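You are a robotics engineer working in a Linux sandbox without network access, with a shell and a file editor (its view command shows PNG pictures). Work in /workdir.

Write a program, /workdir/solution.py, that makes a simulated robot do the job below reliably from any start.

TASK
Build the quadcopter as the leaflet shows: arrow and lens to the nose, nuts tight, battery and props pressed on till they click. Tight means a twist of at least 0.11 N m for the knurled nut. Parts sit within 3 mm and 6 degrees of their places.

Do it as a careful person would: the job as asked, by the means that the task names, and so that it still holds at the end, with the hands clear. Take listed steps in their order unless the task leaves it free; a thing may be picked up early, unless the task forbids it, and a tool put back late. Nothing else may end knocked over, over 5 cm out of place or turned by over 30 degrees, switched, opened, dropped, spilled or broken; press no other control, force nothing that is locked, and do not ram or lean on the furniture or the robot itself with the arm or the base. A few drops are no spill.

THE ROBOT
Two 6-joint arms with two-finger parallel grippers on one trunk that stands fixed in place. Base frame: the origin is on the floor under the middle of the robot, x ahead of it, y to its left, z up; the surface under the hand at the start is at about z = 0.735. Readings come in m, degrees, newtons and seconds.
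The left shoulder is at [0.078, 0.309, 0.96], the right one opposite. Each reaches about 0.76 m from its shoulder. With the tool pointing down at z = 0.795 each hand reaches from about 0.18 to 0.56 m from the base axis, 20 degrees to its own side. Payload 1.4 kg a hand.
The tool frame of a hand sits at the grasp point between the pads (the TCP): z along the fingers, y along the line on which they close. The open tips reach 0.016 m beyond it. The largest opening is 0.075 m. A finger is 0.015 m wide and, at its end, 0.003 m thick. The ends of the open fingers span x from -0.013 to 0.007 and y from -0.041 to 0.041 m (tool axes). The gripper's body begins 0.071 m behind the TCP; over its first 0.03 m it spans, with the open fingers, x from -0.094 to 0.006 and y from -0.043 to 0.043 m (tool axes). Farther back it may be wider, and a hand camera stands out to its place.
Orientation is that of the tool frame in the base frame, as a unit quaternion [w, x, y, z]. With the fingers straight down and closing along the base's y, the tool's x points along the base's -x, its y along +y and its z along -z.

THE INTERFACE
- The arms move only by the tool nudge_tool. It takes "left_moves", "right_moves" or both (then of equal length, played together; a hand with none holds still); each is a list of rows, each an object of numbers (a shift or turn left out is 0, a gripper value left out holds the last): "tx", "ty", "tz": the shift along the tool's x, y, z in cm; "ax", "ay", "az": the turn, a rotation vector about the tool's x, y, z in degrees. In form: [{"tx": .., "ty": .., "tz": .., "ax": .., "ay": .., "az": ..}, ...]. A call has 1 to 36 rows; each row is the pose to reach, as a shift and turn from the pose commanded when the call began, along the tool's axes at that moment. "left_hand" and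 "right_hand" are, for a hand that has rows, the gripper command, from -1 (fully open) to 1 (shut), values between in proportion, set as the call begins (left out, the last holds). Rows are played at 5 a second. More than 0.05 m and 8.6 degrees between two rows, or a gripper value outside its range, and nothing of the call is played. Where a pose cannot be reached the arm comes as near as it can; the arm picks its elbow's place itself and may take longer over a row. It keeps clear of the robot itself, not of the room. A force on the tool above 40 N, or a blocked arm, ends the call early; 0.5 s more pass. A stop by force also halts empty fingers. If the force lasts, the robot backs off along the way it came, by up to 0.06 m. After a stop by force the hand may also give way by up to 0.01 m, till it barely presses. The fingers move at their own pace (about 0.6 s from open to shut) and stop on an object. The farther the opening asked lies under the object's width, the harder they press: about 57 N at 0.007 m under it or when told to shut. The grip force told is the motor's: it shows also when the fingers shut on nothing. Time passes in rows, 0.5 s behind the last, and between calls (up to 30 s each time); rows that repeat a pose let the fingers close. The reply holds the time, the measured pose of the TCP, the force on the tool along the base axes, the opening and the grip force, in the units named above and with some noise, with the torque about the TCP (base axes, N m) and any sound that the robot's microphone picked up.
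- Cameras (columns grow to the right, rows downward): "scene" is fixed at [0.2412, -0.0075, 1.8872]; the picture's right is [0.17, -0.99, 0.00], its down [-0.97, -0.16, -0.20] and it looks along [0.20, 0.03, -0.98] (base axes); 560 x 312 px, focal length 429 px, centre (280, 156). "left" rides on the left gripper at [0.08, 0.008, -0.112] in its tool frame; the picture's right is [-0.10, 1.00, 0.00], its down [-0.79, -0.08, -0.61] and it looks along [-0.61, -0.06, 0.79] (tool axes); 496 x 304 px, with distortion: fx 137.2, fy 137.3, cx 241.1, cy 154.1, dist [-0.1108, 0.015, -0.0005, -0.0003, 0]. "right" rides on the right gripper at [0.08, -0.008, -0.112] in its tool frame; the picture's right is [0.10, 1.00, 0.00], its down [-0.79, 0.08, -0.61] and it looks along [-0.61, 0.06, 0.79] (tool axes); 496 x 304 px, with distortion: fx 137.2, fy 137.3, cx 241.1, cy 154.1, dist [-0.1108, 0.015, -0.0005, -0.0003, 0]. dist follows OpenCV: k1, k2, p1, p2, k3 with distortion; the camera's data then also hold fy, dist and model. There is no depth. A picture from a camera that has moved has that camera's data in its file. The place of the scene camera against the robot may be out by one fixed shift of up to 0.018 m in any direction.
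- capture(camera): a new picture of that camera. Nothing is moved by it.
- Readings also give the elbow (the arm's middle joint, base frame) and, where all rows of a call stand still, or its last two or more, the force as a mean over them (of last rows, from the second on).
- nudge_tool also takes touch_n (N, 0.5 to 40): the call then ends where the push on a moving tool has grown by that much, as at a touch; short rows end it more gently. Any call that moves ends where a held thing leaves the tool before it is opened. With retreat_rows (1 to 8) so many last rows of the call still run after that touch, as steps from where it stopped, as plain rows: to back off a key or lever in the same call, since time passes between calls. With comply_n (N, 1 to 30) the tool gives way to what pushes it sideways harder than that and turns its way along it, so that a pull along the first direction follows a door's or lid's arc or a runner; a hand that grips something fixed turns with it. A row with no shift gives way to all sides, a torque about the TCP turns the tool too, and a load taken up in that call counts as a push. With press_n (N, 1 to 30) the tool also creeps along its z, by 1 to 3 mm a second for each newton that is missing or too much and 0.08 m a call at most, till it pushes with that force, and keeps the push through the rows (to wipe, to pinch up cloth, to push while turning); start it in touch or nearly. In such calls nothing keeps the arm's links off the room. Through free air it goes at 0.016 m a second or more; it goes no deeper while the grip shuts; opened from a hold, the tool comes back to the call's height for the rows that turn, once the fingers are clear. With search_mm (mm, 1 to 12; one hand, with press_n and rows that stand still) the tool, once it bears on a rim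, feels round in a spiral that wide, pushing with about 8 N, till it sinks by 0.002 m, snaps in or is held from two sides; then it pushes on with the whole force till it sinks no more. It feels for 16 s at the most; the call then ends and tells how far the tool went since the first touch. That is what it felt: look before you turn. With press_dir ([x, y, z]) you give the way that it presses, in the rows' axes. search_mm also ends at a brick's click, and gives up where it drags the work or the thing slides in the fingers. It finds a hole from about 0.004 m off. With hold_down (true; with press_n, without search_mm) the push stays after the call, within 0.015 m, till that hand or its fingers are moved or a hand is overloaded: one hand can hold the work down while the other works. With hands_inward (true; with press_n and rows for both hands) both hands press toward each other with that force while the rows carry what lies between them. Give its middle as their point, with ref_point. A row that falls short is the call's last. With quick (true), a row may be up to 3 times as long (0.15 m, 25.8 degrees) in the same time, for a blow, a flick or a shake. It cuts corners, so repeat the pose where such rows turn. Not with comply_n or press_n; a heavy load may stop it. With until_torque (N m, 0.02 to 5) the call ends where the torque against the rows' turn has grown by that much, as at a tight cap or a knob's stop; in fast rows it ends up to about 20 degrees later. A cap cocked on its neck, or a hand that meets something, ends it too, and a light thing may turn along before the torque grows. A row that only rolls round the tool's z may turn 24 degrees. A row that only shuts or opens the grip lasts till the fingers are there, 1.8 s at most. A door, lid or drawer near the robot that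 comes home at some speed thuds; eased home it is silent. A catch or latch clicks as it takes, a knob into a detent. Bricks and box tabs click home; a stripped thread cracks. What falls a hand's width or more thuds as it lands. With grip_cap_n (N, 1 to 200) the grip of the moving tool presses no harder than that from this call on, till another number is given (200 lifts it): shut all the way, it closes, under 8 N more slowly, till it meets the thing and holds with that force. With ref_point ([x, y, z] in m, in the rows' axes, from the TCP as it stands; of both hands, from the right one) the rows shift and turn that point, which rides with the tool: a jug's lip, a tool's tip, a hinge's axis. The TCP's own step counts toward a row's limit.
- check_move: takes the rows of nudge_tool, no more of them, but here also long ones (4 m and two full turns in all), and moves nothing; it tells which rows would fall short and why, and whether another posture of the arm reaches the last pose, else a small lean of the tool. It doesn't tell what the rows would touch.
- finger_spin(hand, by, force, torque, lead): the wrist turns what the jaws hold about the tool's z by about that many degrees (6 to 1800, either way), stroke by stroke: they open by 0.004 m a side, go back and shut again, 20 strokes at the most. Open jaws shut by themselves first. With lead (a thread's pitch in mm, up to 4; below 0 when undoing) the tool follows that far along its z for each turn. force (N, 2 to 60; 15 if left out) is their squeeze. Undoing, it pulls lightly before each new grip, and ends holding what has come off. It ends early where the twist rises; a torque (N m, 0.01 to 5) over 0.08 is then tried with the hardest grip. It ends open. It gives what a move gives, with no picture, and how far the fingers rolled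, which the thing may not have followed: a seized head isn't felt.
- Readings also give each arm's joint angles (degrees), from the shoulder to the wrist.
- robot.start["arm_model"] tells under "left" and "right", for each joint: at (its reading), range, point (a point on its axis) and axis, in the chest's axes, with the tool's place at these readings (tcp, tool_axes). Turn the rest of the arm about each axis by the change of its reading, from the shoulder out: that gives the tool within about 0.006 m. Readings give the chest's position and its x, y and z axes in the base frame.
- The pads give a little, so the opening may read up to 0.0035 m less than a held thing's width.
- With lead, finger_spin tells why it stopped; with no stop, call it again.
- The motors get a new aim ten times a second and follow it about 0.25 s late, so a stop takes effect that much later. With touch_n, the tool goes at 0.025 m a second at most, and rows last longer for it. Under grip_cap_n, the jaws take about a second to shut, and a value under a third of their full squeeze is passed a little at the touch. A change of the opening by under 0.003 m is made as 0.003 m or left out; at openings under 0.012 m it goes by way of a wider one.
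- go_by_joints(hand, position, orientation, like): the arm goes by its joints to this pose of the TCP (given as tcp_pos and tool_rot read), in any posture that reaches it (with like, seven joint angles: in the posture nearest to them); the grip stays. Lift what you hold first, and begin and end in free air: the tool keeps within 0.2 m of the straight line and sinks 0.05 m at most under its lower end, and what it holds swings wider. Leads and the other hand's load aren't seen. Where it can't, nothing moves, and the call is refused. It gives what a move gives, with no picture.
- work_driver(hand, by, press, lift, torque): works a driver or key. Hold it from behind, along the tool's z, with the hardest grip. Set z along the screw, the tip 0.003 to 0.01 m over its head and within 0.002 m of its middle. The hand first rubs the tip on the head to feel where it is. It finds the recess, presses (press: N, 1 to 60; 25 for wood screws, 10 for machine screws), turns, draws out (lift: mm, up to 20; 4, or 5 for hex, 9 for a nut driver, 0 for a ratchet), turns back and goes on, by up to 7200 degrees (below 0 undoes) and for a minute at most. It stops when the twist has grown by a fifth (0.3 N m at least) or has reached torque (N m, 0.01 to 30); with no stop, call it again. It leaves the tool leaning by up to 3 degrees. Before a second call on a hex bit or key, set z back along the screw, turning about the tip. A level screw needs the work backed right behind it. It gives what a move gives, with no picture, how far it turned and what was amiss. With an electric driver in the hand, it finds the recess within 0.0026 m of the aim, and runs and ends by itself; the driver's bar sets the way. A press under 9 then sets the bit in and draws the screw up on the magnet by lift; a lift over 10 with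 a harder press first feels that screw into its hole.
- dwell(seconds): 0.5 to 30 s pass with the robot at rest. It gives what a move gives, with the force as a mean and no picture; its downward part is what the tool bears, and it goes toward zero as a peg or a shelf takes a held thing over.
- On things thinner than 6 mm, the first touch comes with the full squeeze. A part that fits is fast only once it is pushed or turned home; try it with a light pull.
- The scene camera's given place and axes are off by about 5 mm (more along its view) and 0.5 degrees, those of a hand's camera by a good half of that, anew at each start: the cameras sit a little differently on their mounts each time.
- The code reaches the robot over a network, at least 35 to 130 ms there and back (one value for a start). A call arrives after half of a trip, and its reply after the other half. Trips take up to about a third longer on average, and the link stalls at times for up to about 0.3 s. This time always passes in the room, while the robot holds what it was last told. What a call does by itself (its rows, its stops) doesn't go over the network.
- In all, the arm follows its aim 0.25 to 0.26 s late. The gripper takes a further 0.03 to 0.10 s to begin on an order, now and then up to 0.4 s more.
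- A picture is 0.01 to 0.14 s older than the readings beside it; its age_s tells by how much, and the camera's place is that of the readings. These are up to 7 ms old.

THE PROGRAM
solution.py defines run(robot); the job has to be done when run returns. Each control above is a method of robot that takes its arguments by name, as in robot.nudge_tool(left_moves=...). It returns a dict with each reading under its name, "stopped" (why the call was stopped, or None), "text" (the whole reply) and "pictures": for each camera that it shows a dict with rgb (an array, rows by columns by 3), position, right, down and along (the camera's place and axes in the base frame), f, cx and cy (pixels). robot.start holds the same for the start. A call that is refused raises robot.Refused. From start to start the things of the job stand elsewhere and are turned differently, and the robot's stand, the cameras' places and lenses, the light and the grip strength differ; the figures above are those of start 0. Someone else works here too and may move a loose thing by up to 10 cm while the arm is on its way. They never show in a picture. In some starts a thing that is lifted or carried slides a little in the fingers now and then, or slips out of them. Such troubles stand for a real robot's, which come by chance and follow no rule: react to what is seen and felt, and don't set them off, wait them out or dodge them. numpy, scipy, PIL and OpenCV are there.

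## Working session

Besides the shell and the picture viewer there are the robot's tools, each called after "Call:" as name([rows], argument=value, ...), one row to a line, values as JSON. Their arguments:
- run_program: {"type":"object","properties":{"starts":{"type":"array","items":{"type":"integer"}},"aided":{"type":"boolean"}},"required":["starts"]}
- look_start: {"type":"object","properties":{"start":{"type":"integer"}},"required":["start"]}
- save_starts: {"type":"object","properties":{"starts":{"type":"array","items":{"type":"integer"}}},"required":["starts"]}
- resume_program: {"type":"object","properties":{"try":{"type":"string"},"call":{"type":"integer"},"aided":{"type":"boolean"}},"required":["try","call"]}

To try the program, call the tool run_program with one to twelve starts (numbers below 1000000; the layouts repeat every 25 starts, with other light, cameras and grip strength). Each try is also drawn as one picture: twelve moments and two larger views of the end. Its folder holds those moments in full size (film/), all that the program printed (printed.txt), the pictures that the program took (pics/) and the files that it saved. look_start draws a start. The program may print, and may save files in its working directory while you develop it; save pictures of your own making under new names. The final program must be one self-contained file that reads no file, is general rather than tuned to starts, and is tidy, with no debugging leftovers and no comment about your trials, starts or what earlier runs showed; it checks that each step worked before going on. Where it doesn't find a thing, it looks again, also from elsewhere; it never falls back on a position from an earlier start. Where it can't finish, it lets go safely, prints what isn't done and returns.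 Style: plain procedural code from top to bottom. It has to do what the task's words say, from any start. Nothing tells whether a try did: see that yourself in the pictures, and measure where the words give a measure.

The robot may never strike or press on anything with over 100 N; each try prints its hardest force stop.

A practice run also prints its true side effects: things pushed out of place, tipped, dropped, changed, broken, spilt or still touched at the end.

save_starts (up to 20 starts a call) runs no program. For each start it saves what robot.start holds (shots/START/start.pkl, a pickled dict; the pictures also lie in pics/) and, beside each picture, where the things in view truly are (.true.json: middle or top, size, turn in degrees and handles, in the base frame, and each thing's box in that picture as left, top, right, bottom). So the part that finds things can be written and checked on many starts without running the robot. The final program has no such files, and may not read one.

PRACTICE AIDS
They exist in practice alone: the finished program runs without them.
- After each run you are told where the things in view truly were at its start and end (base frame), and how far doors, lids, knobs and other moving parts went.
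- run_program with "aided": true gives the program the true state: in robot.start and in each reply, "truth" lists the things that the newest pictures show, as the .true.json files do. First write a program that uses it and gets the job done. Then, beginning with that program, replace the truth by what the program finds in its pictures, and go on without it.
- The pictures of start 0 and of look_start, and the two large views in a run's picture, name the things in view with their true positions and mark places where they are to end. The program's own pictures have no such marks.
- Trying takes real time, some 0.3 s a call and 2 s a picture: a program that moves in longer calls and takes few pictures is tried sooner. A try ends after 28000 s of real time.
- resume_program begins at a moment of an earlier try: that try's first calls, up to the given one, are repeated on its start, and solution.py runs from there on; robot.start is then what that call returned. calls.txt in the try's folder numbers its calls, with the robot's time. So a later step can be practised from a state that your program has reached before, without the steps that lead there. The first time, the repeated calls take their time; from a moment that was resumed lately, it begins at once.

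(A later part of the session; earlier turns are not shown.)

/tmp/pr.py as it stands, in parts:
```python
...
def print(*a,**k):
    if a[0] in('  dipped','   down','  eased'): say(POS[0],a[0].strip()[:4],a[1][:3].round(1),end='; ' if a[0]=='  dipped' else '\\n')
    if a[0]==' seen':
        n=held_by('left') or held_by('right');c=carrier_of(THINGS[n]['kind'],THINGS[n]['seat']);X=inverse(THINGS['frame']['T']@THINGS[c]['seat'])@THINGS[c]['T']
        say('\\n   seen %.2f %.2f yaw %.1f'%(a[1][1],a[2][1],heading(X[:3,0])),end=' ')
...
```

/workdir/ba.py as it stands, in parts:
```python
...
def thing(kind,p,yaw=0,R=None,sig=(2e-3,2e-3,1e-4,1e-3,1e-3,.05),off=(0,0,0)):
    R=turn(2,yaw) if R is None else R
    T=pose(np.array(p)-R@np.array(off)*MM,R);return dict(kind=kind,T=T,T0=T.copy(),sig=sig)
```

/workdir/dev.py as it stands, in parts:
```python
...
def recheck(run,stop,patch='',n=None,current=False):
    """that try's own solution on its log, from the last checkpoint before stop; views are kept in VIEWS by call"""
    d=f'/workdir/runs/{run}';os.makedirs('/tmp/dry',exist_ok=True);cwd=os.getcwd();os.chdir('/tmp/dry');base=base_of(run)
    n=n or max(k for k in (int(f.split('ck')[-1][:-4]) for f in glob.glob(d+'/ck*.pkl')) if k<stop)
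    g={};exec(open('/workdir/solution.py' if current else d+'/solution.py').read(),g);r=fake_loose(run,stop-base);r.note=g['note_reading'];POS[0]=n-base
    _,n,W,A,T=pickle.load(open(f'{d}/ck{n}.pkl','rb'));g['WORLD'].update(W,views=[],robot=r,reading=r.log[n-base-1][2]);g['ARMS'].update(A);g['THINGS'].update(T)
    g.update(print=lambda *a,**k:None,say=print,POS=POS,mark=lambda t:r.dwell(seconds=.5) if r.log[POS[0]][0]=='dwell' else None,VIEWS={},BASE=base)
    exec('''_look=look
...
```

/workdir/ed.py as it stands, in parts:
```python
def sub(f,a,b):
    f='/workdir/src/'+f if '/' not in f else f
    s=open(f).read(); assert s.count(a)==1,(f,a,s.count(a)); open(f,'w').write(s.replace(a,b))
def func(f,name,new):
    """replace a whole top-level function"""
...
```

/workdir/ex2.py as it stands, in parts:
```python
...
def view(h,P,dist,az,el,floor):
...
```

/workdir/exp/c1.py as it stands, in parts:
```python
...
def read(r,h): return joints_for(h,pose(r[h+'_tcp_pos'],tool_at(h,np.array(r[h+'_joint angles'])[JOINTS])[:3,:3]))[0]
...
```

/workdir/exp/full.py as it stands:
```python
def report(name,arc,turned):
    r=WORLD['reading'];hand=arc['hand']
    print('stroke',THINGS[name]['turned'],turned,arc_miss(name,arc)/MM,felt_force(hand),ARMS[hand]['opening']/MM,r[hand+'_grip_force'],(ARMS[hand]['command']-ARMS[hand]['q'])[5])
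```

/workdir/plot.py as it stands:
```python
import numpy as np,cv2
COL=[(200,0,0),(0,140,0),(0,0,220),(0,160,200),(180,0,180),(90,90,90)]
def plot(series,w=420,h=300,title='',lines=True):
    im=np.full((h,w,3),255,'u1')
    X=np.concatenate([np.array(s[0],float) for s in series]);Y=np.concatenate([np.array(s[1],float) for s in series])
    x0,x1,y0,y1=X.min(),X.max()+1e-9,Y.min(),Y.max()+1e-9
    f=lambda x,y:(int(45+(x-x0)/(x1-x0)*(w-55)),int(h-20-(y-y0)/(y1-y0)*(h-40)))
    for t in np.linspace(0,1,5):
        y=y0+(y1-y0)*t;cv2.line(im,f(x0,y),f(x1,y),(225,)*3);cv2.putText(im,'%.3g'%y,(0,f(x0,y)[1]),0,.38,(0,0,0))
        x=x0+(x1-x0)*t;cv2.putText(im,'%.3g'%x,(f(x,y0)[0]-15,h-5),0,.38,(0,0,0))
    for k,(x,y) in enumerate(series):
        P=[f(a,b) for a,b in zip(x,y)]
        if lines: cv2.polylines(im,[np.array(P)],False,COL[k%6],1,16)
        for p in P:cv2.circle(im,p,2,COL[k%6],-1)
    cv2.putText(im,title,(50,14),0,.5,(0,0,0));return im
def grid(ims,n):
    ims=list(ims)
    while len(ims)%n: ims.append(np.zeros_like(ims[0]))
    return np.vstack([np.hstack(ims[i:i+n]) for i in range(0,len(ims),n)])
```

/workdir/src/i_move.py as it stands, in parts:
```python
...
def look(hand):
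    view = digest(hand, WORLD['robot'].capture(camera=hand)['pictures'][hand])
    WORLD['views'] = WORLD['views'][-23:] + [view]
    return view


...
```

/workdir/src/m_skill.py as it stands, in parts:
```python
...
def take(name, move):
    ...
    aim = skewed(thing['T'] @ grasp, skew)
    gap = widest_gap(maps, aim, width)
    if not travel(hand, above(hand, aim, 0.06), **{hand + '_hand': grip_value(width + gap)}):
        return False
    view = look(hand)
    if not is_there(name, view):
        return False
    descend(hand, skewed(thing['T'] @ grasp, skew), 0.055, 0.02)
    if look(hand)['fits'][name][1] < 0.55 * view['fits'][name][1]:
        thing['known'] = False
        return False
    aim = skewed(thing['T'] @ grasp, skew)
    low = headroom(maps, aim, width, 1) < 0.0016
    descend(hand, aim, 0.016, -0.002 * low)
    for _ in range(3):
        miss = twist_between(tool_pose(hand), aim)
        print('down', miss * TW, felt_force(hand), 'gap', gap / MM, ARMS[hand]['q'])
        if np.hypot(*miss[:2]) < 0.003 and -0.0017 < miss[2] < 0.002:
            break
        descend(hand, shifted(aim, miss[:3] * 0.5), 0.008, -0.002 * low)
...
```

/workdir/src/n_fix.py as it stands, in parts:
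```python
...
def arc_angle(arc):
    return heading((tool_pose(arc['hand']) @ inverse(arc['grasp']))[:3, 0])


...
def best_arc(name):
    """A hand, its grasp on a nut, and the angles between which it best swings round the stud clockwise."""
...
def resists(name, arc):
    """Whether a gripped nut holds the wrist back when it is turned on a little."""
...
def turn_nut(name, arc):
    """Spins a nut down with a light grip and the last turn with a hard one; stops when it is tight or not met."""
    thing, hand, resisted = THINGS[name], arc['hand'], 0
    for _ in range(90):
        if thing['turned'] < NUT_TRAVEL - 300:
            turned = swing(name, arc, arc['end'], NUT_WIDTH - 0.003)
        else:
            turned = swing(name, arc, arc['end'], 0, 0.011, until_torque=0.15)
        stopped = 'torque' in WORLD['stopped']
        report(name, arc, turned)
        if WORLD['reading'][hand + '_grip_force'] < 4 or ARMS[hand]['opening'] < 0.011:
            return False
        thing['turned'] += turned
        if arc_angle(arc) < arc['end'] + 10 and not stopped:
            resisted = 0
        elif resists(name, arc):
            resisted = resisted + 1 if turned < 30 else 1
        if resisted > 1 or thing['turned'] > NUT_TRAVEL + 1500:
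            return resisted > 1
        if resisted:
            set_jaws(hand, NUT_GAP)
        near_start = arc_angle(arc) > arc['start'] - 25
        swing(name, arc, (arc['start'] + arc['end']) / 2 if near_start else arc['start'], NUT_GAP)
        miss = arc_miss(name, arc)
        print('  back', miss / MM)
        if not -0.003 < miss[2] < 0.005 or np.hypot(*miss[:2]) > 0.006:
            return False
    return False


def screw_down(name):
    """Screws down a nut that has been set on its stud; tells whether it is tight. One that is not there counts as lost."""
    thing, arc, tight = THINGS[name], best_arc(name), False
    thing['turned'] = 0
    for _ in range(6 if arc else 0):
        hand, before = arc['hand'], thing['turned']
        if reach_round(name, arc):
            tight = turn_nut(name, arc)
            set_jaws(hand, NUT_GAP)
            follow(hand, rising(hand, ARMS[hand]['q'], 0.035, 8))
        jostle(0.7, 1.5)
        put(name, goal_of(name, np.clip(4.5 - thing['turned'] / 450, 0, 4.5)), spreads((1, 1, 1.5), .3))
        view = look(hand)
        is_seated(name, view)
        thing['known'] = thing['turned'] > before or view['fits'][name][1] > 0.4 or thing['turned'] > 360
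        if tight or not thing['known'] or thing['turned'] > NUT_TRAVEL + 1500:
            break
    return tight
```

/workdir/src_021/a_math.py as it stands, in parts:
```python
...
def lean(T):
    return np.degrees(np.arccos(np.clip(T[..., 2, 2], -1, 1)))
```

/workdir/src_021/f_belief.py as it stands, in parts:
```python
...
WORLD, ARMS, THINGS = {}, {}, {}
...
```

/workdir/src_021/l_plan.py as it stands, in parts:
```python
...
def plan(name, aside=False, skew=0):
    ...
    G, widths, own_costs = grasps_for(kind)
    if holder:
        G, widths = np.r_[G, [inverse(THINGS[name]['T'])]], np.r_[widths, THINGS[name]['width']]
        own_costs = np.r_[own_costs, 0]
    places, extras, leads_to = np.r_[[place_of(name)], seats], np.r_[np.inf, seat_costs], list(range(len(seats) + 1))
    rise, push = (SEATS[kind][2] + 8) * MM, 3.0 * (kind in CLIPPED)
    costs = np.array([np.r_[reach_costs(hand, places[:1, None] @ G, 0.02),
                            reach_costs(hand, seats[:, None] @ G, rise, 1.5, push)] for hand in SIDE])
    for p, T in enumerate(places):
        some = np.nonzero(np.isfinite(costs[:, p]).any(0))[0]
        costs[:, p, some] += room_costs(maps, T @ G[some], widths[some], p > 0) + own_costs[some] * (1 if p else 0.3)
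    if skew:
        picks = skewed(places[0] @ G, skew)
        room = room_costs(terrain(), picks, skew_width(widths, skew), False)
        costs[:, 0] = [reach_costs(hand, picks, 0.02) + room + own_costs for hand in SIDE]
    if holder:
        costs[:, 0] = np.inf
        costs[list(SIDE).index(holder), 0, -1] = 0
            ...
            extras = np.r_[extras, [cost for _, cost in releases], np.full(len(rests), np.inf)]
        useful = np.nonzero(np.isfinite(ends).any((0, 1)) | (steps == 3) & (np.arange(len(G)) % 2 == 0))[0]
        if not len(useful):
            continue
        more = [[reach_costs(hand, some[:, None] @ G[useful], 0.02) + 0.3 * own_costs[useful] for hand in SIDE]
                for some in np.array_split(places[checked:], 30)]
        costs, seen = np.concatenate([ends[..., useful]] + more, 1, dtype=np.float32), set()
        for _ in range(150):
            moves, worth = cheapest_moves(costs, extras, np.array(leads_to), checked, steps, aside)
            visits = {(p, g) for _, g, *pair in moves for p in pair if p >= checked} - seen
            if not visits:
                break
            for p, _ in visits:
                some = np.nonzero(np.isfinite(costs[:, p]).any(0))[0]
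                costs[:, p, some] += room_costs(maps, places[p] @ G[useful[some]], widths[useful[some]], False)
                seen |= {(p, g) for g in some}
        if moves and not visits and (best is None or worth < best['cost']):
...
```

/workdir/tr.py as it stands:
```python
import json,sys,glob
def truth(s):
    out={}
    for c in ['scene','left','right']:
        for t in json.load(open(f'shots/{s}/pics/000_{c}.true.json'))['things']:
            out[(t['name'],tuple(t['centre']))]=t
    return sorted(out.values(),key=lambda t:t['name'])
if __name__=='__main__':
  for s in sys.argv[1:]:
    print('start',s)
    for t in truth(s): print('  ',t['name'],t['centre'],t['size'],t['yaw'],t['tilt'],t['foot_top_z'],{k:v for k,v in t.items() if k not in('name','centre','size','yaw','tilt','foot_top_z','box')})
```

```bash
cd /workdir; cat ed.py ideal.py tp.py odd.py brief.py
```

```text
## 03:10 first full batches from start 100 on (peak RSS ~400 MB a process)
def sub(f,a,b):
    f='/workdir/src/'+f if '/' not in f else f
    s=open(f).read(); assert s.count(a)==1,(f,a,s.count(a)); open(f,'w').write(s.replace(a,b))
def func(f,name,new):
    """replace a whole top-level function"""
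    import re
    f='/workdir/src/'+f if '/' not in f else f
    s=open(f).read();m=re.search(r'^def %s\(.*?(?=^\S|\Z)'%name,s.replace('\n)','\n )'),re.S|re.M)
    i=s.index('def %s('%name);j=i+1
    m=re.search(r'\n\n\n(?=\S)',s[i:]);j=i+m.start()+1 if m else len(s)
    open(f,'w').write(s[:i]+new.strip('\n')+'\n'+s[j:] if new.strip() else s[:i]+s[j+2:])
# runs solution.py from a checkpoint on an ideal kinematic robot with stubbed vision, to catch exceptions
import sys,os
exec(open('/workdir/dev.py').read())
def ideal(ckfile,patch=''):
    os.makedirs('/tmp/dry',exist_ok=True);os.chdir('/tmp/dry')
    if os.path.exists('out.txt'): os.remove('out.txt')
    g={};exec(open('/workdir/solution.py').read(),g)
    key,n,W,A,T=pickle.load(open(ckfile,'rb'));S={h:dict(T=tool_at(h,A[h]['command']),o=A[h]['opening'],g=-1) for h in SIDE};t=[key[0]*1000]
    def reply(**k):
        r={'time_s':t[0],'stopped':None,'text':'',**k}
        for h in SIDE:
            q=joints_for(h,S[h]['T'])-SLACK;X=tool_at(h,q)
            r.update({h+'_tcp_pos':X[:3,3],h+'_joint angles':np.insert(q,2,0),h+'_opening':S[h]['o'],h+'_wrist_force':np.zeros(3),h+'_ft_torque':np.zeros(3),h+'_grip_force':9.})
        return r
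    def nudge_tool(**k):
        for h in SIDE:
            if h+'_moves' in k:
                rows=k[h+'_moves'];assert len(rows)<=36
                Ts=[np.eye(4)]+[pose(np.array([m['tx'],m['ty'],m['tz']])/100,Rotation.from_rotvec([m['ax'],m['ay'],m['az']],degrees=True).as_matrix()) for m in rows]
                for a,b in zip(Ts,Ts[1:]): assert np.less(gap_between(a,b),np.array([50,8.6])*(3 if k.get('quick') else 1)).all(),gap_between(a,b)
                S[h]['T']=S[h]['T']@Ts[-1];t[0]+=.2*len(rows)+.6
                if h+'_hand' in k: S[h]['o']=max(.0375*(1-k[h+'_hand']),.015)
        if 'until_torque' in k:
            h='left' if 'left_moves' in k else 'right';S[h]['T']=S[h]['T']@inverse(Ts[-1])@Ts[1];return reply(stopped='torque')
        return reply(heard='snap' if abs(np.array(list(rows[-1].values()))[:3]).max()>1 and len(rows)==6 else None)
    def go(hand,position,orientation,like):
        w,x,y,z=orientation;S[hand]['T']=pose(position,Rotation.from_quat([x,y,z,w]).as_matrix());return reply()
    robot=types.SimpleNamespace(start=reply(),Refused=Refused,nudge_tool=nudge_tool,go_by_joints=go,capture=lambda camera:reply(),dwell=lambda seconds:reply(),check_move=None,finger_spin=None)
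    exec('''
import collections
def look(hand): return {'fits':collections.defaultdict(lambda:(50,.9,0),{n:(50,.9,0) for n in THINGS}),'T':camera_pose(hand),'hand':hand}
def is_there(n,v): return True
def is_seated(*a): return True
def begin_arms(robot):
    WORLD['robot']=robot
    for a in ARMS.values(): a['friction']=np.zeros(6)
_res=resumed
def resumed(robot):
    _,n,W,A,T=pickle.load(open(CK,'rb'));WORLD.update({'clicks':0,**W},robot=robot,views=[]);ARMS.update(A);THINGS.update(T);THINGS['frame']['seat']=np.eye(4);begin_arms(robot);note_reading(robot.start);return True
LOAD_FRICTION=LOAD_FRICTION*0
''',g);g['CK']=ckfile;exec(patch,g)
    g['run'](robot);return open('out.txt').read()
if __name__=='__main__': print(ideal(os.path.abspath(sys.argv[1])))
# offline plan test: tp.py N... (foundN.pkl) or tp.py runs/X/ckN.pkl ...
exec(open("td.py").read())
say=print;OUT=[]
def print(*a):
    if a[0]=='NOPLAN': OUT.append('**NONE '+a[1]+'**')
    if a[0]=='PLAN': OUT.append('%s:%.1f%s%.0f>%.0f%s'%(a[1].replace(' prop','').replace(' ','')[:3]+a[1][-1]*a[1][-1].isdigit(),a[5],a[2][0].upper(),a[7],a[8],'m' if 'arm' in a[1] and a[6]>20 else '' if a[3] is not False else '_'))
def mark(*a): pass
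def take(name,move): OUT.append('<skew%d>'%move['skew']) if move['skew'] else 0;return True
def set_down(name,T): THINGS[name]['T']=rested(THINGS[name]['kind'],T)
def fasten(name):
    t=THINGS[name];t['T']=goal_of(name)
    if t['kind']=='nut':
        h,tools=best_swing(name);OUT.append('**NOSWING**' if h is None else '[%s%d/%.0f]'%(h[0],5*len(tools)-5,180-lean(tools[0])))
    t.update(placed=True,fast=True)
def setup(s):
    begin_belief(fake('011_start1').start);WORLD.pop('bare',0)
    if s.isdigit():
        WORLD['stand'],th,err=pickle.load(open('found%s.pkl'%s,'rb'))
        for h in ARMS: ARMS[h]['errors']=err[h]
        for n,(T,k) in th.items(): THINGS[n].update(T=T,known=k)
    else:
        _,n,W,A,T=pickle.load(open(s,'rb'));WORLD.update(W);ARMS.update(A);THINGS.update(T)
    THINGS['frame'].update(placed=True,seat=np.eye(4))
def find_again(name): OUT.append('**LOST '+name+'**');return False
if __name__=='__main__':
  for s in sys.argv[1:]:
    setup(s);t0=time.time();OUT.clear();build()
    say(s,-WORLD['stand'][:2,3],'%.0f s'%(time.time()-t0),' '.join(OUT),flush=True)
import sys,re
def odd(run,upto='nut 1'):
    out=[];dips=0;cur=''
    for l in open(f'/workdir/runs/{run}/out.txt'):
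        l=re.sub(r'(?<![\d])0\.(\d\d)',r'.\1',l.rstrip());n=l[1:l.find(']')];w=l.split()[1:]
        if not w: continue
        if 'dipped' in l: dips+=1;continue
        if w[0] in('seen','tuned') or 'has slid' in l:
            if 'has slid' in l: cur+=' slid@'+n
            continue
        if dips: cur+=' D%d'%dips;dips=0
        if w[0]=='MARK':
            out.append(cur);cur='%s@%s:'%(' '.join(w[1:-2]),n)
            if upto and 'MARK '+upto in l: break
        elif w[0]=='PLAN':
            m=re.search(r'PLAN (.*) (left|right) (False|\(.*\)) (\d+) \S+ (\S+) (\S+) (\S+)',l)
            cur+=' |%s%s%s w%.0f t%.0f/%.0f'%('' if cur.startswith(m[1]+'@') else m[1]+' ',m[2][0],'~'+m[4] if m[3]=='False' else '',float(m[5]),float(m[6]),float(m[7]))
        elif w[0]=='there?':
            if float(w[2])<.55 or float(w[3])<.3: cur+=' ?%s(%s %s %s)'%(n,w[2],w[3],' '.join(w[4:]).replace('(','').replace(')',''))
        elif w[0]=='lifted':
            if float(w[2])<.5: cur+=' L'+w[2]
        elif w[0]=='seated?':
            if float(w[2])<.5 or max(abs(float(x.strip('()'))) for x in w[3:6])>1.8: cur+=' S%s(%s)'%(n,' '.join(w[2:]))
        elif 'not between' in l: cur+=' LOST@'+n
        elif w[0]=='NOPLAN': cur+=' NOPLAN@'+n
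        elif w[0]=='TEXT' and 'torque' not in l: cur+=' T@%s[%s]'%(n,re.sub(r'stopped in row \d+ \(\w+ hand\): ','',l[l.find('TEXT')+5:])[:28])
        elif w[0]=='pressed': cur+=' P'+w[1]
        elif w[0]=='round': cur+=' R(%s z%s)'%(' '.join(w[2:4]),w[6])
        elif 'not where' in l: cur+=' OFF@'+n
        elif w[0] in('Not','The','Traceback'): cur+=' '+' '.join(w)[:120]
    out.append(cur);return [o for o in out if o]
if __name__=='__main__':
    for r in sys.argv[2:]:
        print('==',r)
        for o in odd(r,sys.argv[1]):
            if o.count('|')>1 or re.search(r'[?]|L[.O]|slid|S\d|T@|OFF|D([5-9]|\d\d)|NOPLAN|Not|The|Trace',o): print('  ',o[:420])
import sys,re
def brief(run,a,b,drop='seen|tuned|cut short|stroke'):
    on=False;dips=[]
    for l in open(f'/workdir/runs/{run}/out.txt'):
        l=l.rstrip()
        n=int(l[1:l.index(']')]) if l.startswith('[') else -1
        if a.isdigit(): on=on or n>=int(a)
        elif 'MARK '+a in l: on=True
        if (b.isdigit() and n>int(b)) or (not b.isdigit() and 'MARK '+b in l): break
        if not on or re.search(drop,l): continue
        m=re.search(r'dipped \((\S+) (\S+) (\S+) (\S+) (\S+)',l)
        if m: dips.append('%.0f,%.0f,%.0f'%tuple(map(float,m.groups()[:3])));continue
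        if dips: print('    dips',' '.join(dips));dips=[]
        print(re.sub(r'(?<![\d])0\.(\d\d)',r'.\1',l)[:150])
if __name__=='__main__': brief(*sys.argv[1:])
```

```bash
cd /workdir && cat dev.py ov.py; ls runs | tail -30; df -h . | tail -1
```

```text
import pickle,json,time,sys,os,glob
for f in sorted(glob.glob('/workdir/src/*.py')): exec(compile(open(f).read(),f,'exec'))
from plot import grid,plot
np.set_printoptions(precision=2,suppress=True,linewidth=200)
def show(fn,im): cv2.imwrite(fn,np.ascontiguousarray(im[:,:,::-1]))
def zoom(view,P,size,n=480,pts=(),g=.6):
    P=np.array(P,float);C=view['T'][:3,3];a=unit(P-C);r=unit(np.cross(a,[1e-3,0,1]));d=np.cross(a,r);s=size/n
    u,v=np.meshgrid(np.arange(n)-n/2,np.arange(n)-n/2)
    uv=project(view,P+u[...,None]*r*s+v[...,None]*d*s).astype('f4')
    im=(255*np.clip(cv2.remap(view['image'],uv[...,0],uv[...,1],cv2.INTER_CUBIC)*.7,0,1)**g).astype('u1')
    for px,col in pts:
        if not len(px): continue
        R=rays_through(view,px);R=R[R@a>.1];X=R*(np.linalg.norm(P-C)/(R@a))[:,None]
        for x,y in zip(X@r/s+n/2,X@d/s+n/2):
            if 0<x<n and 0<y<n: cv2.circle(im,(int(x*8),int(y*8)),7,col,-1,16,3)
    return im
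def outline(view,scene=None):
    sc=list((scene or view['scene']).values());s=outline_samples(view,sc,[i for i in range(len(sc)) if i!=1])
    return s['pixel'] if s else np.zeros((0,2))
def over(view,P=None,size=.12,n=480,scene=None,text=''):
    px=outline(view,scene)
    if P is not None: im=zoom(view,P,size,n,[(px,(255,0,0))])
    else:
        k=n/304;im=cv2.resize((255*np.clip(view['image']*.7,0,1)**.6).astype('u1'),None,fx=k,fy=k,interpolation=cv2.INTER_CUBIC)
        for x,y in (px+.5)*k-.5: cv2.circle(im,(int(x*8),int(y*8)),6,(255,0,0),-1,16,3)
    cv2.putText(im,str(text),(4,16),0,.5,(255,255,0),1);return im
TW=np.array([1e3]*3+[57.3]*3)
import types
def unpack(r):
    if isinstance(r,str): return r
    r=dict(r)
    if r.get('pictures'): r['pictures']={c:{**p,'rgb':cv2.imdecode(p['rgb'],1)} for c,p in r['pictures'].items()}
    return r
class Refused(Exception): pass
class End(Exception): pass
POS=[0]
def fake(run,stop=10**9):
    start,log=pickle.load(open(glob.glob(f'/workdir/runs/{run}/log.pkl')[0],'rb'))[:2];POS[0]=0
    def wrap(name):
        def call(**kw):
            if POS[0]>=min(len(log),stop): raise End('end')
            n,k,r=log[POS[0]]
            if n!=name: raise End(f'diverged at {POS[0]}: {n} logged, {name} asked')
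            POS[0]+=1
            if isinstance(r,str): raise Refused(r)
            return unpack(r)
        return call
    return types.SimpleNamespace(start=unpack(start),Refused=Refused,log=log,**{n:wrap(n) for n in('nudge_tool','capture','go_by_joints','check_move','finger_spin','dwell')})
def pics(run,calls,crop=(0,304,100,400),k=1.5,fn='v/a.png',per=4):
    log=fake(run).log;ims=[];base=base_of(run)
    for c in calls:
        while log[c-1-base][0]!='capture': c+=1
        p=list(log[c-1-base][2]['pictures'].values())[0]
        im=cv2.resize(cv2.imdecode(p['rgb'],1)[crop[0]:crop[1],crop[2]:crop[3]],None,fx=k,fy=k,interpolation=cv2.INTER_CUBIC)
        cv2.putText(im,str(c),(4,16),0,.5,(255,255,0),1);ims.append(im)
    while len(ims)%min(per,len(ims)): ims.append(ims[0]*0)
    show(fn,np.vstack([np.hstack(ims[i:i+per]) for i in range(0,len(ims),per)]))
def replay(run,stop):
    """re-run that try's own solution.py on its log up to a call; gives its globals"""
    src=open(f'/workdir/runs/{run}/solution.py').read().split('# ======== development harness')[0]
    g={'print':lambda *a,**k:None,'TW':TW};exec(src,g)
    try: g['run'](fake(run,stop))
    except End as e: print(e)
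    for k in('WORLD','ARMS','THINGS'): globals()[k].clear();globals()[k].update(g[k])
    return g
def rerun(run,stop=10**9,patch=''):
    """that try's own solution (with its harness, prints off) on its log; patch may wrap functions"""
    d=glob.glob(f'/workdir/runs/{run}')[0];os.makedirs('/tmp/dry',exist_ok=True);cwd=os.getcwd();os.chdir('/tmp/dry')
    g={};exec(open(d+'/solution.py').read(),g);g.update(print=lambda *a,**k:None,say=print,POS=POS);exec(patch,g)
    try: g['_run'](g['_proxy'](fake(run,stop)))
    except End as e: print(e)
    os.chdir(cwd)
    for k in('WORLD','ARMS','THINGS'): globals()[k].clear();globals()[k].update(g[k])
    return g
def trace(run):
    """per call: hand, all row commands (joint angles), measured q"""
    r=fake(run);cmd={};out={}
    for i,(n,k,rep) in enumerate(r.log):
        if isinstance(rep,str) or n=='capture': continue
        for h in SIDE:
            if n=='go_by_joints' and k['hand']==h:
                w,x,y,z=k['orientation'];cmd[h]=pose(k['position'],Rotation.from_quat([x,y,z,w]).as_matrix())
            if n=='nudge_tool' and h+'_moves' in k and h in cmd:
                Ts=np.array([cmd[h]@pose(np.array([m['tx'],m['ty'],m['tz']])/100,Rotation.from_rotvec([m['ax'],m['ay'],m['az']],degrees=True).as_matrix()) for m in k[h+'_moves']])
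                cmd[h]=Ts[-1];out[i+1]=(h,joints_for(h,Ts),read_angles(h,rep),rep)
    return out
def ck(run,n):
    _,n,W,A,T=pickle.load(open(glob.glob(f'/workdir/runs/{run}/ck{n}.pkl')[0],'rb'));WORLD.clear();WORLD.update(W,views=[]);ARMS.update(A);THINGS.update(T)
def why(n):
    kind=THINGS[n]['kind'];G,w,c=grasps_for(kind);maps=terrain([n]);T=place_of(n)
    print(n,T[:3,3]*1e3,round(heading(T[:3,0])),round(lean(T)),len(G))
    for hand in SIDE:
        r=reach_costs(hand,T@G,.02);ok=np.isfinite(r);pick=ok.copy();pick[ok]=np.isfinite(room_costs(maps,T@G[ok],w[ok],False)) if ok.any() else []
        print(hand,'pick',ok.sum(),pick.sum(),end=' seats ')
        for S in free_seats(kind)[0][::max(1,len(free_seats(kind)[0])//8)]:
            r=reach_costs(hand,S@G,(SEATS[kind][2]+8)*MM);ok=np.isfinite(r)
            print(ok.sum(),np.isfinite(room_costs(maps,S@G[ok],w[ok],True)).sum() if ok.any() else 0,end=' | ')
        print()

def base_of(run):
    f=glob.glob(f'/workdir/runs/{run}/from.txt');return int(open(f[0]).read().split('ck')[-1][:-4]) if f else 0

def recheck(run,stop,patch='',n=None,current=False):
    """that try's own solution on its log, from the last checkpoint before stop; views are kept in VIEWS by call"""
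    d=f'/workdir/runs/{run}';os.makedirs('/tmp/dry',exist_ok=True);cwd=os.getcwd();os.chdir('/tmp/dry');base=base_of(run)
    n=n or max(k for k in (int(f.split('ck')[-1][:-4]) for f in glob.glob(d+'/ck*.pkl')) if k<stop)
    g={};exec(open('/workdir/solution.py' if current else d+'/solution.py').read(),g);r=fake_loose(run,stop-base);r.note=g['note_reading'];POS[0]=n-base
    _,n,W,A,T=pickle.load(open(f'{d}/ck{n}.pkl','rb'));g['WORLD'].update(W,views=[],robot=r,reading=r.log[n-base-1][2]);g['ARMS'].update(A);g['THINGS'].update(T)
    g.update(print=lambda *a,**k:None,say=print,POS=POS,mark=lambda t:r.dwell(seconds=.5) if r.log[POS[0]][0]=='dwell' else None,VIEWS={},BASE=base)
    exec('''_look=look
def look(hand):
    v=_look(hand);VIEWS[POS[0]+BASE]=v;return v
''',g);exec(patch,g)
    try: g['build']()
    except End as e: str(e)=='end' or print(e)
    os.chdir(cwd)
    for k in('WORLD','ARMS','THINGS'): globals()[k].clear();globals()[k].update(g[k])
    return g
def tile(ims,per=4,fn='v/a.png'):
    ims=list(ims)
    while len(ims)%min(per,len(ims)): ims.append(ims[0]*0)
    show(fn,np.vstack([np.hstack(ims[i:i+per]) for i in range(0,len(ims),per)]))

def fake_loose(run,stop):
    """like fake, but keeps in step with the log at every capture"""
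    r=fake(run,stop);log=r.log
    def move(**kw):
        if POS[0]>=min(len(log),stop): raise End('end')
        if log[POS[0]][0]!='capture': POS[0]+=1
        i=POS[0]-1
        while log[i][0]=='capture' or isinstance(log[i][2],str): i-=1
        return unpack(log[i][2])
    def capture(**kw):
        while True:
            if POS[0]>=min(len(log),stop): raise End('end')
            POS[0]+=1
            if log[POS[0]-1][0]=='capture': break
            r.note(log[POS[0]-1][2])
        if log[POS[0]-1][1]!=kw: raise End('other camera at %d'%POS[0])
        return unpack(log[POS[0]-1][2])
    r.capture=capture;r.nudge_tool=r.go_by_joints=r.dwell=move
    return r
exec(open('dev.py').read())
run=sys.argv[1];ks=[int(a) for a in sys.argv[3:]]
g=recheck(run,max(ks)+1,n=max(k for k in (int(f.split('ck')[-1][:-4]) for f in glob.glob(f'runs/{run}/ck*.pkl')) if k<min(ks)));V=g['VIEWS'];print(list(V))
ims=[]
for k in ks:
    k=min(V,key=lambda j:abs(j-k));v=V[k];P=carry(v['scene']['fingers'][1],np.array([[0,0,.02]]))[0]
    ims.append(over(v,P,float(sys.argv[2]),400,text=k))
tile(ims,4)
011_start8
011_start9
012_start28
013_start11
013_start22
013_start28
014_start11
015_start11
015_start28
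016_start11
017_start22
017_start28
017_start6
018_start28
018_start31
018_start47
019_start47
020_start47
021_start100
021_start101
021_start102
021_start103
021_start104
021_start105
021_start106
021_start107
022_start6
023_start12
023_start13
023_start6
/dev/vda        252G  3.4G   78G   5% /
```

```bash
cd /workdir && cat > /tmp/e1.py <<'EOF'
exec(open('/workdir/ed.py').read())
sub('n_fix.py','''        if arc_angle(arc) < arc['end'] + 10 and not stopped:
            resisted = 0
        elif resists(name, arc):
            resisted = resisted + 1 if turned < 30 else 1
''','''        if (stopped or arc_angle(arc) > arc['end'] + 10) and resists(name, arc):
            resisted = resisted + 1 if turned < 30 else 1
        else:
            resisted = 0
''')
sub('n_fix.py','''    thing, arc, tight = THINGS[name], best_arc(name), False
''','''    thing, arc, tight, missed = THINGS[name], best_arc(name), False, 0
''')
sub('n_fix.py','''            tight = turn_nut(name, arc)
''','''            tight = turn_nut(name, arc)
            missed += thing['turned'] == before
''')
sub('n_fix.py','''thing['known'] = thing['turned'] > before or view['fits'][name][1] > 0.4 or thing['turned'] > 360''',
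 '''thing['known'] = missed < 2 or view['fits'][name][1] > 0.4 or thing['turned'] > 360''')
sub('m_skill.py','''    if look(hand)['fits'][name][1] < 0.55 * view['fits'][name][1]:
        thing['known'] = False
        return False
''','''    thing['wary'] = look(hand)['fits'][name][1] < 0.55 * view['fits'][name][1] and not thing.get('wary')
    if thing['wary']:
        return False
''')
sub('l_plan.py','''    for p, T in enumerate(places):
        some = np.nonzero''','''    costs[:, 1:] += 4 * (abs(G[:, 1, 1]) < 0.6) * ('prop' in kind)
    for p, T in enumerate(places):
        some = np.nonzero''')
sub('l_plan.py','''            moves, worth = cheapest_moves(costs, extras, np.array(leads_to), checked, steps, aside)''',
'''            moves, worth = cheapest_moves(costs, extras, 3 * (lean(places) > 40), np.array(leads_to), checked, steps, aside)''')
func('l_plan.py','cheapest_moves','''
def cheapest_moves(costs, extras, risks, leads_to, seat_count, steps, aside):
    """At most so many moves (hand, grasp, from, to) that lead from place 0 to a seat, and their whole cost.

    The extras are the costs of putting a part at each place, the risks those of going from there straight to a seat.
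    """
    is_seat, tables = np.arange(len(extras)) < seat_count, []
    still = np.where(is_seat, 0, np.inf)
    for step in range(steps):
        putting = costs + (extras + still[leads_to]).astype(np.float32)[:, None]
        putting[:, :seat_count * (aside and step == steps - 1)] = np.inf
        seating, resting = (part.min(1, keepdims=True, initial=np.inf) for part in np.split(putting, [seat_count], 1))
        whole = 1 + costs + np.minimum(seating + risks.astype(np.float32)[:, None], resting)
        tables.append((whole, putting))
        still = np.where(is_seat, 0, whole.min((0, 2)))
    moves, p, worth = [], 0, whole[:, 0].min()
    for whole, putting in tables[::-1]:
        if np.isfinite(worth) and not 0 < p < seat_count:
            h, g = np.unravel_index(whole[:, p].argmin(), whole[:, p].shape)
            moves.append((h, g, p, (putting[h, :, g] + risks[p] * is_seat).argmin()))
            p = leads_to[moves[-1][3]]
    return moves, worth
''')
EOF
python3 /tmp/e1.py && sed -i 's/h,tools=best_swing(name);OUT.append(.*$/a=best_arc(name);OUT.append("**NOSWING**" if a is None else "[%s%d\/%.0f]"%(a["hand"][0],a["start"]-a["end"],180-lean(a["grasp"])))/' tp.py && ls found*.pkl && ./mk.sh exp/full.py && python3 odd.py "" 021_start10{0,1,2,3,4,5,6,7} | cut -c1-330
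```

```text
found0.pkl
found1.pkl
found10.pkl
found11.pkl
found12.pkl
found2.pkl
found21.pkl
found3.pkl
found4.pkl
found5.pkl
found6.pkl
found7.pkl
found8.pkl
found9.pkl
== 021_start100
   arm 1@40: |autopilot l~2 w41 t30/30 |green prop 2 r~2 w14 t39/36 |l w16 t20/20 D3
   arm 3@138: |l~2 w28 t4/5 |l w28 t42/50 D3
   arm 4@195: |l~2 w16 t0/0 |r w16 t20/20 D3
   clamp@246: |r w13 t25/25 ?248(.80 .27 .27 1.4 5.7 1.4) D4
   nut 1@376: |r w16 t35/35 D3 R(125 30 z11.1) S462(.20 (.39 2.8 -.01 -.00 .01 3.7)) R(125 30 z-.20) S489(.00 (-.00 -.02 -.00 -.00 -.00 .00))
   nut 2@490: |r w16 t40/40 D1 R(110 40 z6.5) S524(.27 (-.00 -.00 .00 -.00 -.00 .00)) |l~2 w12 t39/39 L.49 |l~2 w12 t39/39 |l w16 t35/55 ?544(.51 .17 .31 90 10.5 88) LOST@553 |l w16 t35/55 ?561(.77 .29 .36 90 8.4 90) |r w16 t30/60 slid@587 slid@603 D20 NOPLAN@662 NOPLAN@662 NOPLAN@662 NOPLAN@662 NOPLAN@662 NOPLAN@662
   end@662: Not done: nut 1, nut 2, nut 3, nut 4, battery, green prop 1, green prop 2, orange prop 1, orange prop 2.
== 021_start101
   arm 1@40: |nut 3 l~2 w16 t15/15 |l~2 w28 t25/25 |l w16 t25/25 D1
   arm 4@150: |l~2 w16 t0/0 |r w16 t20/20 D1
   nut 1@324: |r w16 t30/30 D1 R(120 30 z2.8) T@352[the held thing left the tool] R(125 30 z3.3)
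   nut 2@419: |r w16 t40/40 D1 R(110 40 z2.8) S456(.54 (.29 -1.5 2.7 -.00 -.01 -2.0))
   end@553: Not done: nut 2, nut 3, nut 4, battery, green prop 1, green prop 2, orange prop 1, orange prop 2.
== 021_start102
   arm 1@40: |nut 2 r~2 w16 t5/5 |nut 4 r~2 w16 t10/10 |l w16 t20/20 D1
   arm 4@146: |l~2 w16 t3/10 |r w16 t30/30 D3
   clamp@197: |r w46 t20/20 ?199(.62 .27 .25 1.8 3.9 1.7) D1
   camera@247: |r w20 t35/35 ?250(.49 .61 .59 .39 .20 3.2) |r w20 t35/35 ?256(.47 .60 .59 .21 1.6 6.8) D2
   nut 2@389: |r w16 t25/25 D1 R(220 10.0 z12.2) S454(.31 (-.11 -.59 -.00 -.01 -.00 -.45))
   nut 3@455: |r w16 t0/0 ?457(.50 .45 .45 .13 .53 16.8) |r w16 t5/5 |l w16 t40/50 L.35 |l w16 t41/50 D20 NOPLAN@580 ?585(.13 -.18 ) |l~2 w16 t20/20 |r w16 t40/50 L.39 |r w16 t42/49 slid@654 D20 NOPLAN@703 NOPLAN@703 NOPLAN@703 NOPLAN@703
   end@703: Not done: nut 3, nut 4, battery, green prop 1, green prop 2, orange prop 1, orange prop 2.
== 021_start103
   arm 1@39: |driver l~2 w44 t3/5 |green prop 1 r~2 w14 t46/45 |l~2 w28 t27/40 ?73(.37 .19 .51 .45 26 28) |l w16 t40/40 slid@93 slid@103 slid@112 D7
   arm 2@127: |l~2 w16 t10/10 |r w16 t35/35 D3
   arm 4@198: |l~2 w16 t0/0 |l w16 t35/35 ?214(.53 .13 .30 5.8 167 130) LOST@223 |l w16 t35/35 ?229(.52 .12 .31 6.3 175 142) LOST@238 |l w16 t35/35 ?244(.53 .14 .32 6.2 176 144) LOST@253 |l w16 t35/35 ?259(.50 .14 .30 5.7 168 130) LOST@268 |l w16 t35/35 ?274(.52 .14 .32 6.6 175 143) LOST@283 |l w16 t35/35 ?289(.54 .14 .33 6.4 17
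   clamp@379: |l w13 t30/30 ?381(.15 -.30 ) |l w46 t26/30 D2
   autopilot@493: |l~2 w41 t17/10 T@502[the held thing left the tool] LOST@503 |l~2 w41 t29/20 |l w41 t35/35 ?523(.58 .22 .23 1.1 .47 1.1) L.43 |l w41 t35/35 D3
   deck@551: |r~2 w44 t40/40 |l w44 t35/35 ?570(.48 .52 .52 .14 .53 .38) |l w44 t35/35 ?576(.48 .53 .53 .12 .23 .25) L.49 |l w44 t35/35 D2
   nut 1@599: |l w16 t40/40 D2 R(110 40 z1.9) S635(.25 (.20 -.32 -.00 -.00 .02 .43)) NOPLAN@719 |l~2 w16 t35/35 ?763(.04 -.20 ) |l~2 w12 t49/49 ?811(.01 -.22 ) |l~2 w16 t35/35 ?855(.00 -.24 ) |l~2 w16 t40/40 ?903(.23 -.22 ) |r w16 t45/45 ?954(.00 -.21 ) |l w16 t40/40 ?961(.04 -.22 ) |l~2502 w12 t44/44 ?1009(.00 -.23 ) NOPLAN@109
   end@1094: Not done: nut 1, nut 2, nut 3, nut 4, battery, green prop 1, green prop 2, orange prop 1, orange prop 2.
== 021_start104
   arm 1@39: |deck r~2 w19 t25/25 |deck r~2 w19 t25/25 |nut 2 r~2 w16 t20/20 |nut 3 l~2 w16 t15/15 |l w16 t25/25 D1
   arm 2@106: |l~2 w28 t25/25 |r w16 t35/35 D2
   arm 4@174: |l~2 w16 t0/0 |r w16 t50/50 D1
   clamp@213: |l w13 t30/30 ?216(.76 .29 .29 1.2 5.5 .85) D1
   driver@239: |l w44 t33/40 L.49 |l w44 t34/40 D1
   camera@264: |l~2 w31 t45/45 |l w20 t30/30 D2
   autopilot@303: |l w41 t33/40 L.48 |l w41 t33/40 D1
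   nut 2@422: |l w16 t30/30 D1 R(115 25 z.68) T@472[the held thing left the tool] S507(.51 (-1.9 -.46 .76 -.02 .00 2.3))
   nut 3@508: |l w16 t45/45 slid@519 D1 R(100 55 z1.5)
   nut 4@589: |l w16 t40/40 ?591(.51 .40 .39 .11 .90 14.2) L.44 |l w16 t40/40 D3 R(105 35 z1.9) S669(.46 (1.7 -1.7 -.00 -.00 .00 2.1)) R(105 35 z4.0)
   battery@688: |r w32 t45/45 slid@702 D1 P10 T@715[heard: snap] T@715[the arm was blocked; the com] P16
   green prop 1@722: |r w14 t15/15 D14 P10 T@783[heard: snap] P16 S788(.45 (.24 -.64 1.3 -.43 -.01 .02))
   orange prop 1@789: |r~3 w14 t20/53 ?791(.41 .10 .16 167 4.1 7.9) |r~2 w14 t26/25 ?797(.46 .32 .43 48 7.1 74) |r~3 w14 t4/18 ?803(.43 .24 .27 35 8.7 145) L.39 |r~3 w14 t4/18 T@811[the held thing left the tool] |r~3 w14 t12/18 LOST@813 |r~2 w14 t30/46 ?855(.91 .18 .18 90 .15 1.9) |l w14 t10/10 D4 P10 P16 T@896[heard: snap] P21
   green prop 2@902: |r~2 w20 t2/1 |l w14 t46/45 |l w14 t47/46 slid@941 D4 T@946[the held thing left the tool] LOST@947 NOPLAN@951 NOPLAN@955
   end@956: Not done: nut 1, green prop 2, orange prop 2.
== 021_start105
   arm 2@67: |l~2 w16 t5/5 |r w16 t30/30 D1
   arm 3@108: |l~2 w16 t0/0 |r w16 t20/20 D1
   arm 4@149: |l~2 w16 t0/0 |r w16 t5/5 ?168(.05 -.09 .40 .84 19.5 2.0) |r w16 t10/5 ?174(.38 .45 .70 .84 25 15.1) |r w16 t5/5 D1
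   clamp@202: |r w46 t20/20 ?204(.60 .24 .21 2.4 4.4 2.6) D3
   nut 1@343: |r w16 t20/20 L.32 |r w16 t20/20 D1 R(225 5.0 z.29)
   nut 2@396: |r w16 t25/25 D1 R(220 10.0 z.30) S450(.43 (.97 -.64 -.01 -.00 .00 -.93))
   nut 4@532: |r w16 t5/5 D2 R(225 .00 z3.6) T@569[the held thing left the tool] T@572[the held thing left the tool] S576(.05 (.00 .00 -.00 .00 .00 .00)) R(225 .00 z10.3) T@590[the held thing left the tool] T@593[the held thing left the tool] T@596[the held thing left the tool] S618(.05 (-.00 -.00 -.00 .00 -.00 .00))
   battery@619: |r w32 t15/15 ?621(.16 .47 .75 1.8 11.2 4.2) |r w32 t15/15 slid@674 D20 |r~2 w32 t14/18 |r w32 t15/15 slid@750 D20 |r~2 w32 t8/12 |r w32 t15/15 ?863(.45 .79 .80 .18 .82 177) |r w32 t15/15 T@876[the held thing left the tool] LOST@877 |r w32 t15/15 D20 |r~2 w32 t14/15 |r w32 t15/15 D20 |r~2 w32 t12/15 |r w32 t15/15
   end@1238: Not done: nut 4, battery, green prop 1, green prop 2, orange prop 1, orange prop 2.
== 021_start106
   arm 1@74: |green prop 1 r~2 w14 t43/45 |green prop 1 r~2 w14 t45/45 T@93[the held thing left the tool] |green prop 1 r~2 w14 t43/45 LOST@95 |l w16 t40/40 D1
   arm 3@154: |l~2 w16 t5/5 |r w16 t15/15 |r w16 t15/15 slid@185 |r w16 t15/24 D1 P6 S208(.61 (-.16 .37 2.4 .21 -.23 1.4))
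   arm 4@209: |l~2 w16 t0/0 T@220[the held thing left the tool] |l~2 w16 t1/1 LOST@222 |l~2 w16 t0/0 |r w16 t40/40 D3
   clamp@274: |r w46 t20/20 ?276(.54 .24 .24 1.7 4.1 2.1) D3
   autopilot@359: |l~2 w41 t16/20 |r w41 t25/25 D3
   deck@407: |r~2 w44 t10/10 |r w44 t25/25 D3
   nut 1@458: |r w16 t30/30 ?460(.40 .54 .54 .09 1.4 30) |r w16 t30/30 L.27 |r w16 t30/30 D3 R(125 20.0 z12.2)
   nut 2@547: |r w16 t35/35 D3 R(115 30 z1.2) S636(.42 (1.8 -1.1 -.01 -.00 .01 -2.2))
   nut 3@637: |r w16 t20/20 |r w16 t30/60 ?641(.29 .35 .39 .02 11.3 119) |r w16 t20/20 D3 R(225 5.0 z1.7) S705(.47 (.98 -1.9 .00 -.00 -.00 3.0))
   nut 4@706: |r w16 t25/25 D1 R(220 10.0 z12.4) S758(.36 (-.33 .32 -.01 -.00 -.00 .10))
   battery@759: |r w32 t25/25 slid@770 D1 P10 P16 T@781[heard: snap] P21
   green prop 1@787: |l~2 w14 t47/45 |r w14 t0/0 D5 P10 T@845[heard: snap] P16
   orange prop 1@851: |r w14 t5/5 D20 P10 T@947[heard: snap] P16
   green prop 2@953: |r~2 w20 t5/6 |l w14 t40/50 D7 P10 T@1020[the arm was blocked; the com] P16 |l w14 t44/45 D2 T@1048[the arm was blocked; the com] P10 |l w14 t43/45 D2 P10 T@1074[the arm was blocked; the com] P16 |l w14 t43/45 D2 P10 T@1101[the arm was blocked; the com] P16 |l w14 t43/45 D1 T@1127[the arm was blocked; the co
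   end@1402: Not done: green prop 2, orange prop 2.
== 021_start107
   arm 1@83: |driver r~2 w44 t4/5 |autopilot l~2 w41 t30/30 |l w16 t25/25 D3
   arm 2@148: |l~2 w16 t10/10 |r w16 t25/25 D1
   arm 3@187: |l~2 w16 t5/5 |r w16 t20/20 D1
   arm 4@226: |l~2 w16 t0/0 |r w16 t10/10 D1
   clamp@269: |r w46 t15/15 ?271(.65 .23 .23 1.7 4.1 1.9) D1 P6 S305(.93 (-.86 .11 1.9 .24 .87 .17))
   camera@332: |l w20 t35/35 D5
   nut 1@419: |r~2502 w12 t1/1 L.46 |r~2 w12 t1/0 |r w16 t45/45 ?439(.48 .46 .45 90 13.4 173) |r w16 t40/50 D2 R(225 5.0 z-.44)
   nut 2@513: |r w16 t20/20 D1 R(220 10.0 z2.9) S565(.45 (-.02 .56 -.00 -.01 .00 .21))
   nut 3@566: |r w16 t10/10 D3 R(225 .00 z1.0) S631(.41 (2.4 2.8 -.00 -.01 -.00 -1.8))
   nut 4@632: |r w16 t5/5 ?634(.06 .13 .45 .22 7.7 .16) |r w16 t5/5 L.34 |r w16 t6/5 D3 R(225 .00 z2.2)
   battery@696: |r w32 t10/10 ?699(.16 .61 .74 .75 5.1 1.1) |r w32 t10/10 D1 P10 T@717[heard: snap] P16
   green prop 1@723: |r w14 t1/0 ?725(.26 .29 .62 27 8.7 26) |r w14 t24/10 D13 P10 P16 P21 P26 T@796[heard: snap] P31
   orange prop 1@802: |r~2 w14 t12/54 ?804(.67 .27 .26 89 .80 3.4) |l w14 t10/10 D12 T@894[left hand out of reach, appr] T@896[left hand out of reach, appr] T@898[left hand out of reach, appr] T@900[left hand out of reach, appr] D1 P10 P16 P21 P26 P31 P36 S915(.85 (9.5 -3.5 -.04 -2.5 .98 -6.8)) |r w14 t3/0 |r w14 t2/25 ?920(.34 
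   end@1042: Not done: green prop 2, orange prop 1, orange prop 2.
```

```bash
cd /workdir && cat > /tmp/nutviews.py <<'EOF'
exec(open('/workdir/dev.py').read())
import re
out=[]
for s in range(100,108):
    run='021_start%d'%s;L=open(f'runs/{run}/out.txt').read().splitlines()
    marks=[(int(l[1:l.index(']')]),l.split('MARK ')[1].split(' t=')[0]) for l in L if 'MARK nut' in l]
    for n,name in marks:
        g=recheck(run,n+14,n=n,patch='''
SAVE=[]
_it=is_there
def is_there(name,view):
    SAVE.append((name,view,copy.deepcopy(({k:v for k,v in WORLD.items() if k not in('robot','views','bare')},ARMS,{k:{a:b for a,b in t.items() if a!='tops'} for k,t in THINGS.items()}))))
    return _it(name,view)
''')
        if g['SAVE']: out.append((s,n)+g['SAVE'][0]);print(s,n,name,round(lean(g['SAVE'][0][2][2][name]['T'])),flush=True)
pickle.dump(out,open('nutviews.pkl','wb'))
EOF
python3 /tmp/nutviews.py 2>&1 | tail -30 | tr '\n' ';'; for s in 7 9 19; do python3 tr.py $s | grep -i nut; done
```

```text
Still running in the background as job /tmp/bash_jobs.1000/b715d454fa57 (pid 7451).
```

```bash
cd /workdir && ps aux | grep python | head -5; free -m; cat /tmp/bash_jobs.1000/b715d454fa57/stdout
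```

```text
agent     7478  0.0  0.0   4320  2684 ?        S    05:37   0:00 grep python
               total        used        free      shared  buff/cache   available
Mem:            3984        1348        2491          13         376        2635
Swap:              0           0           0
```

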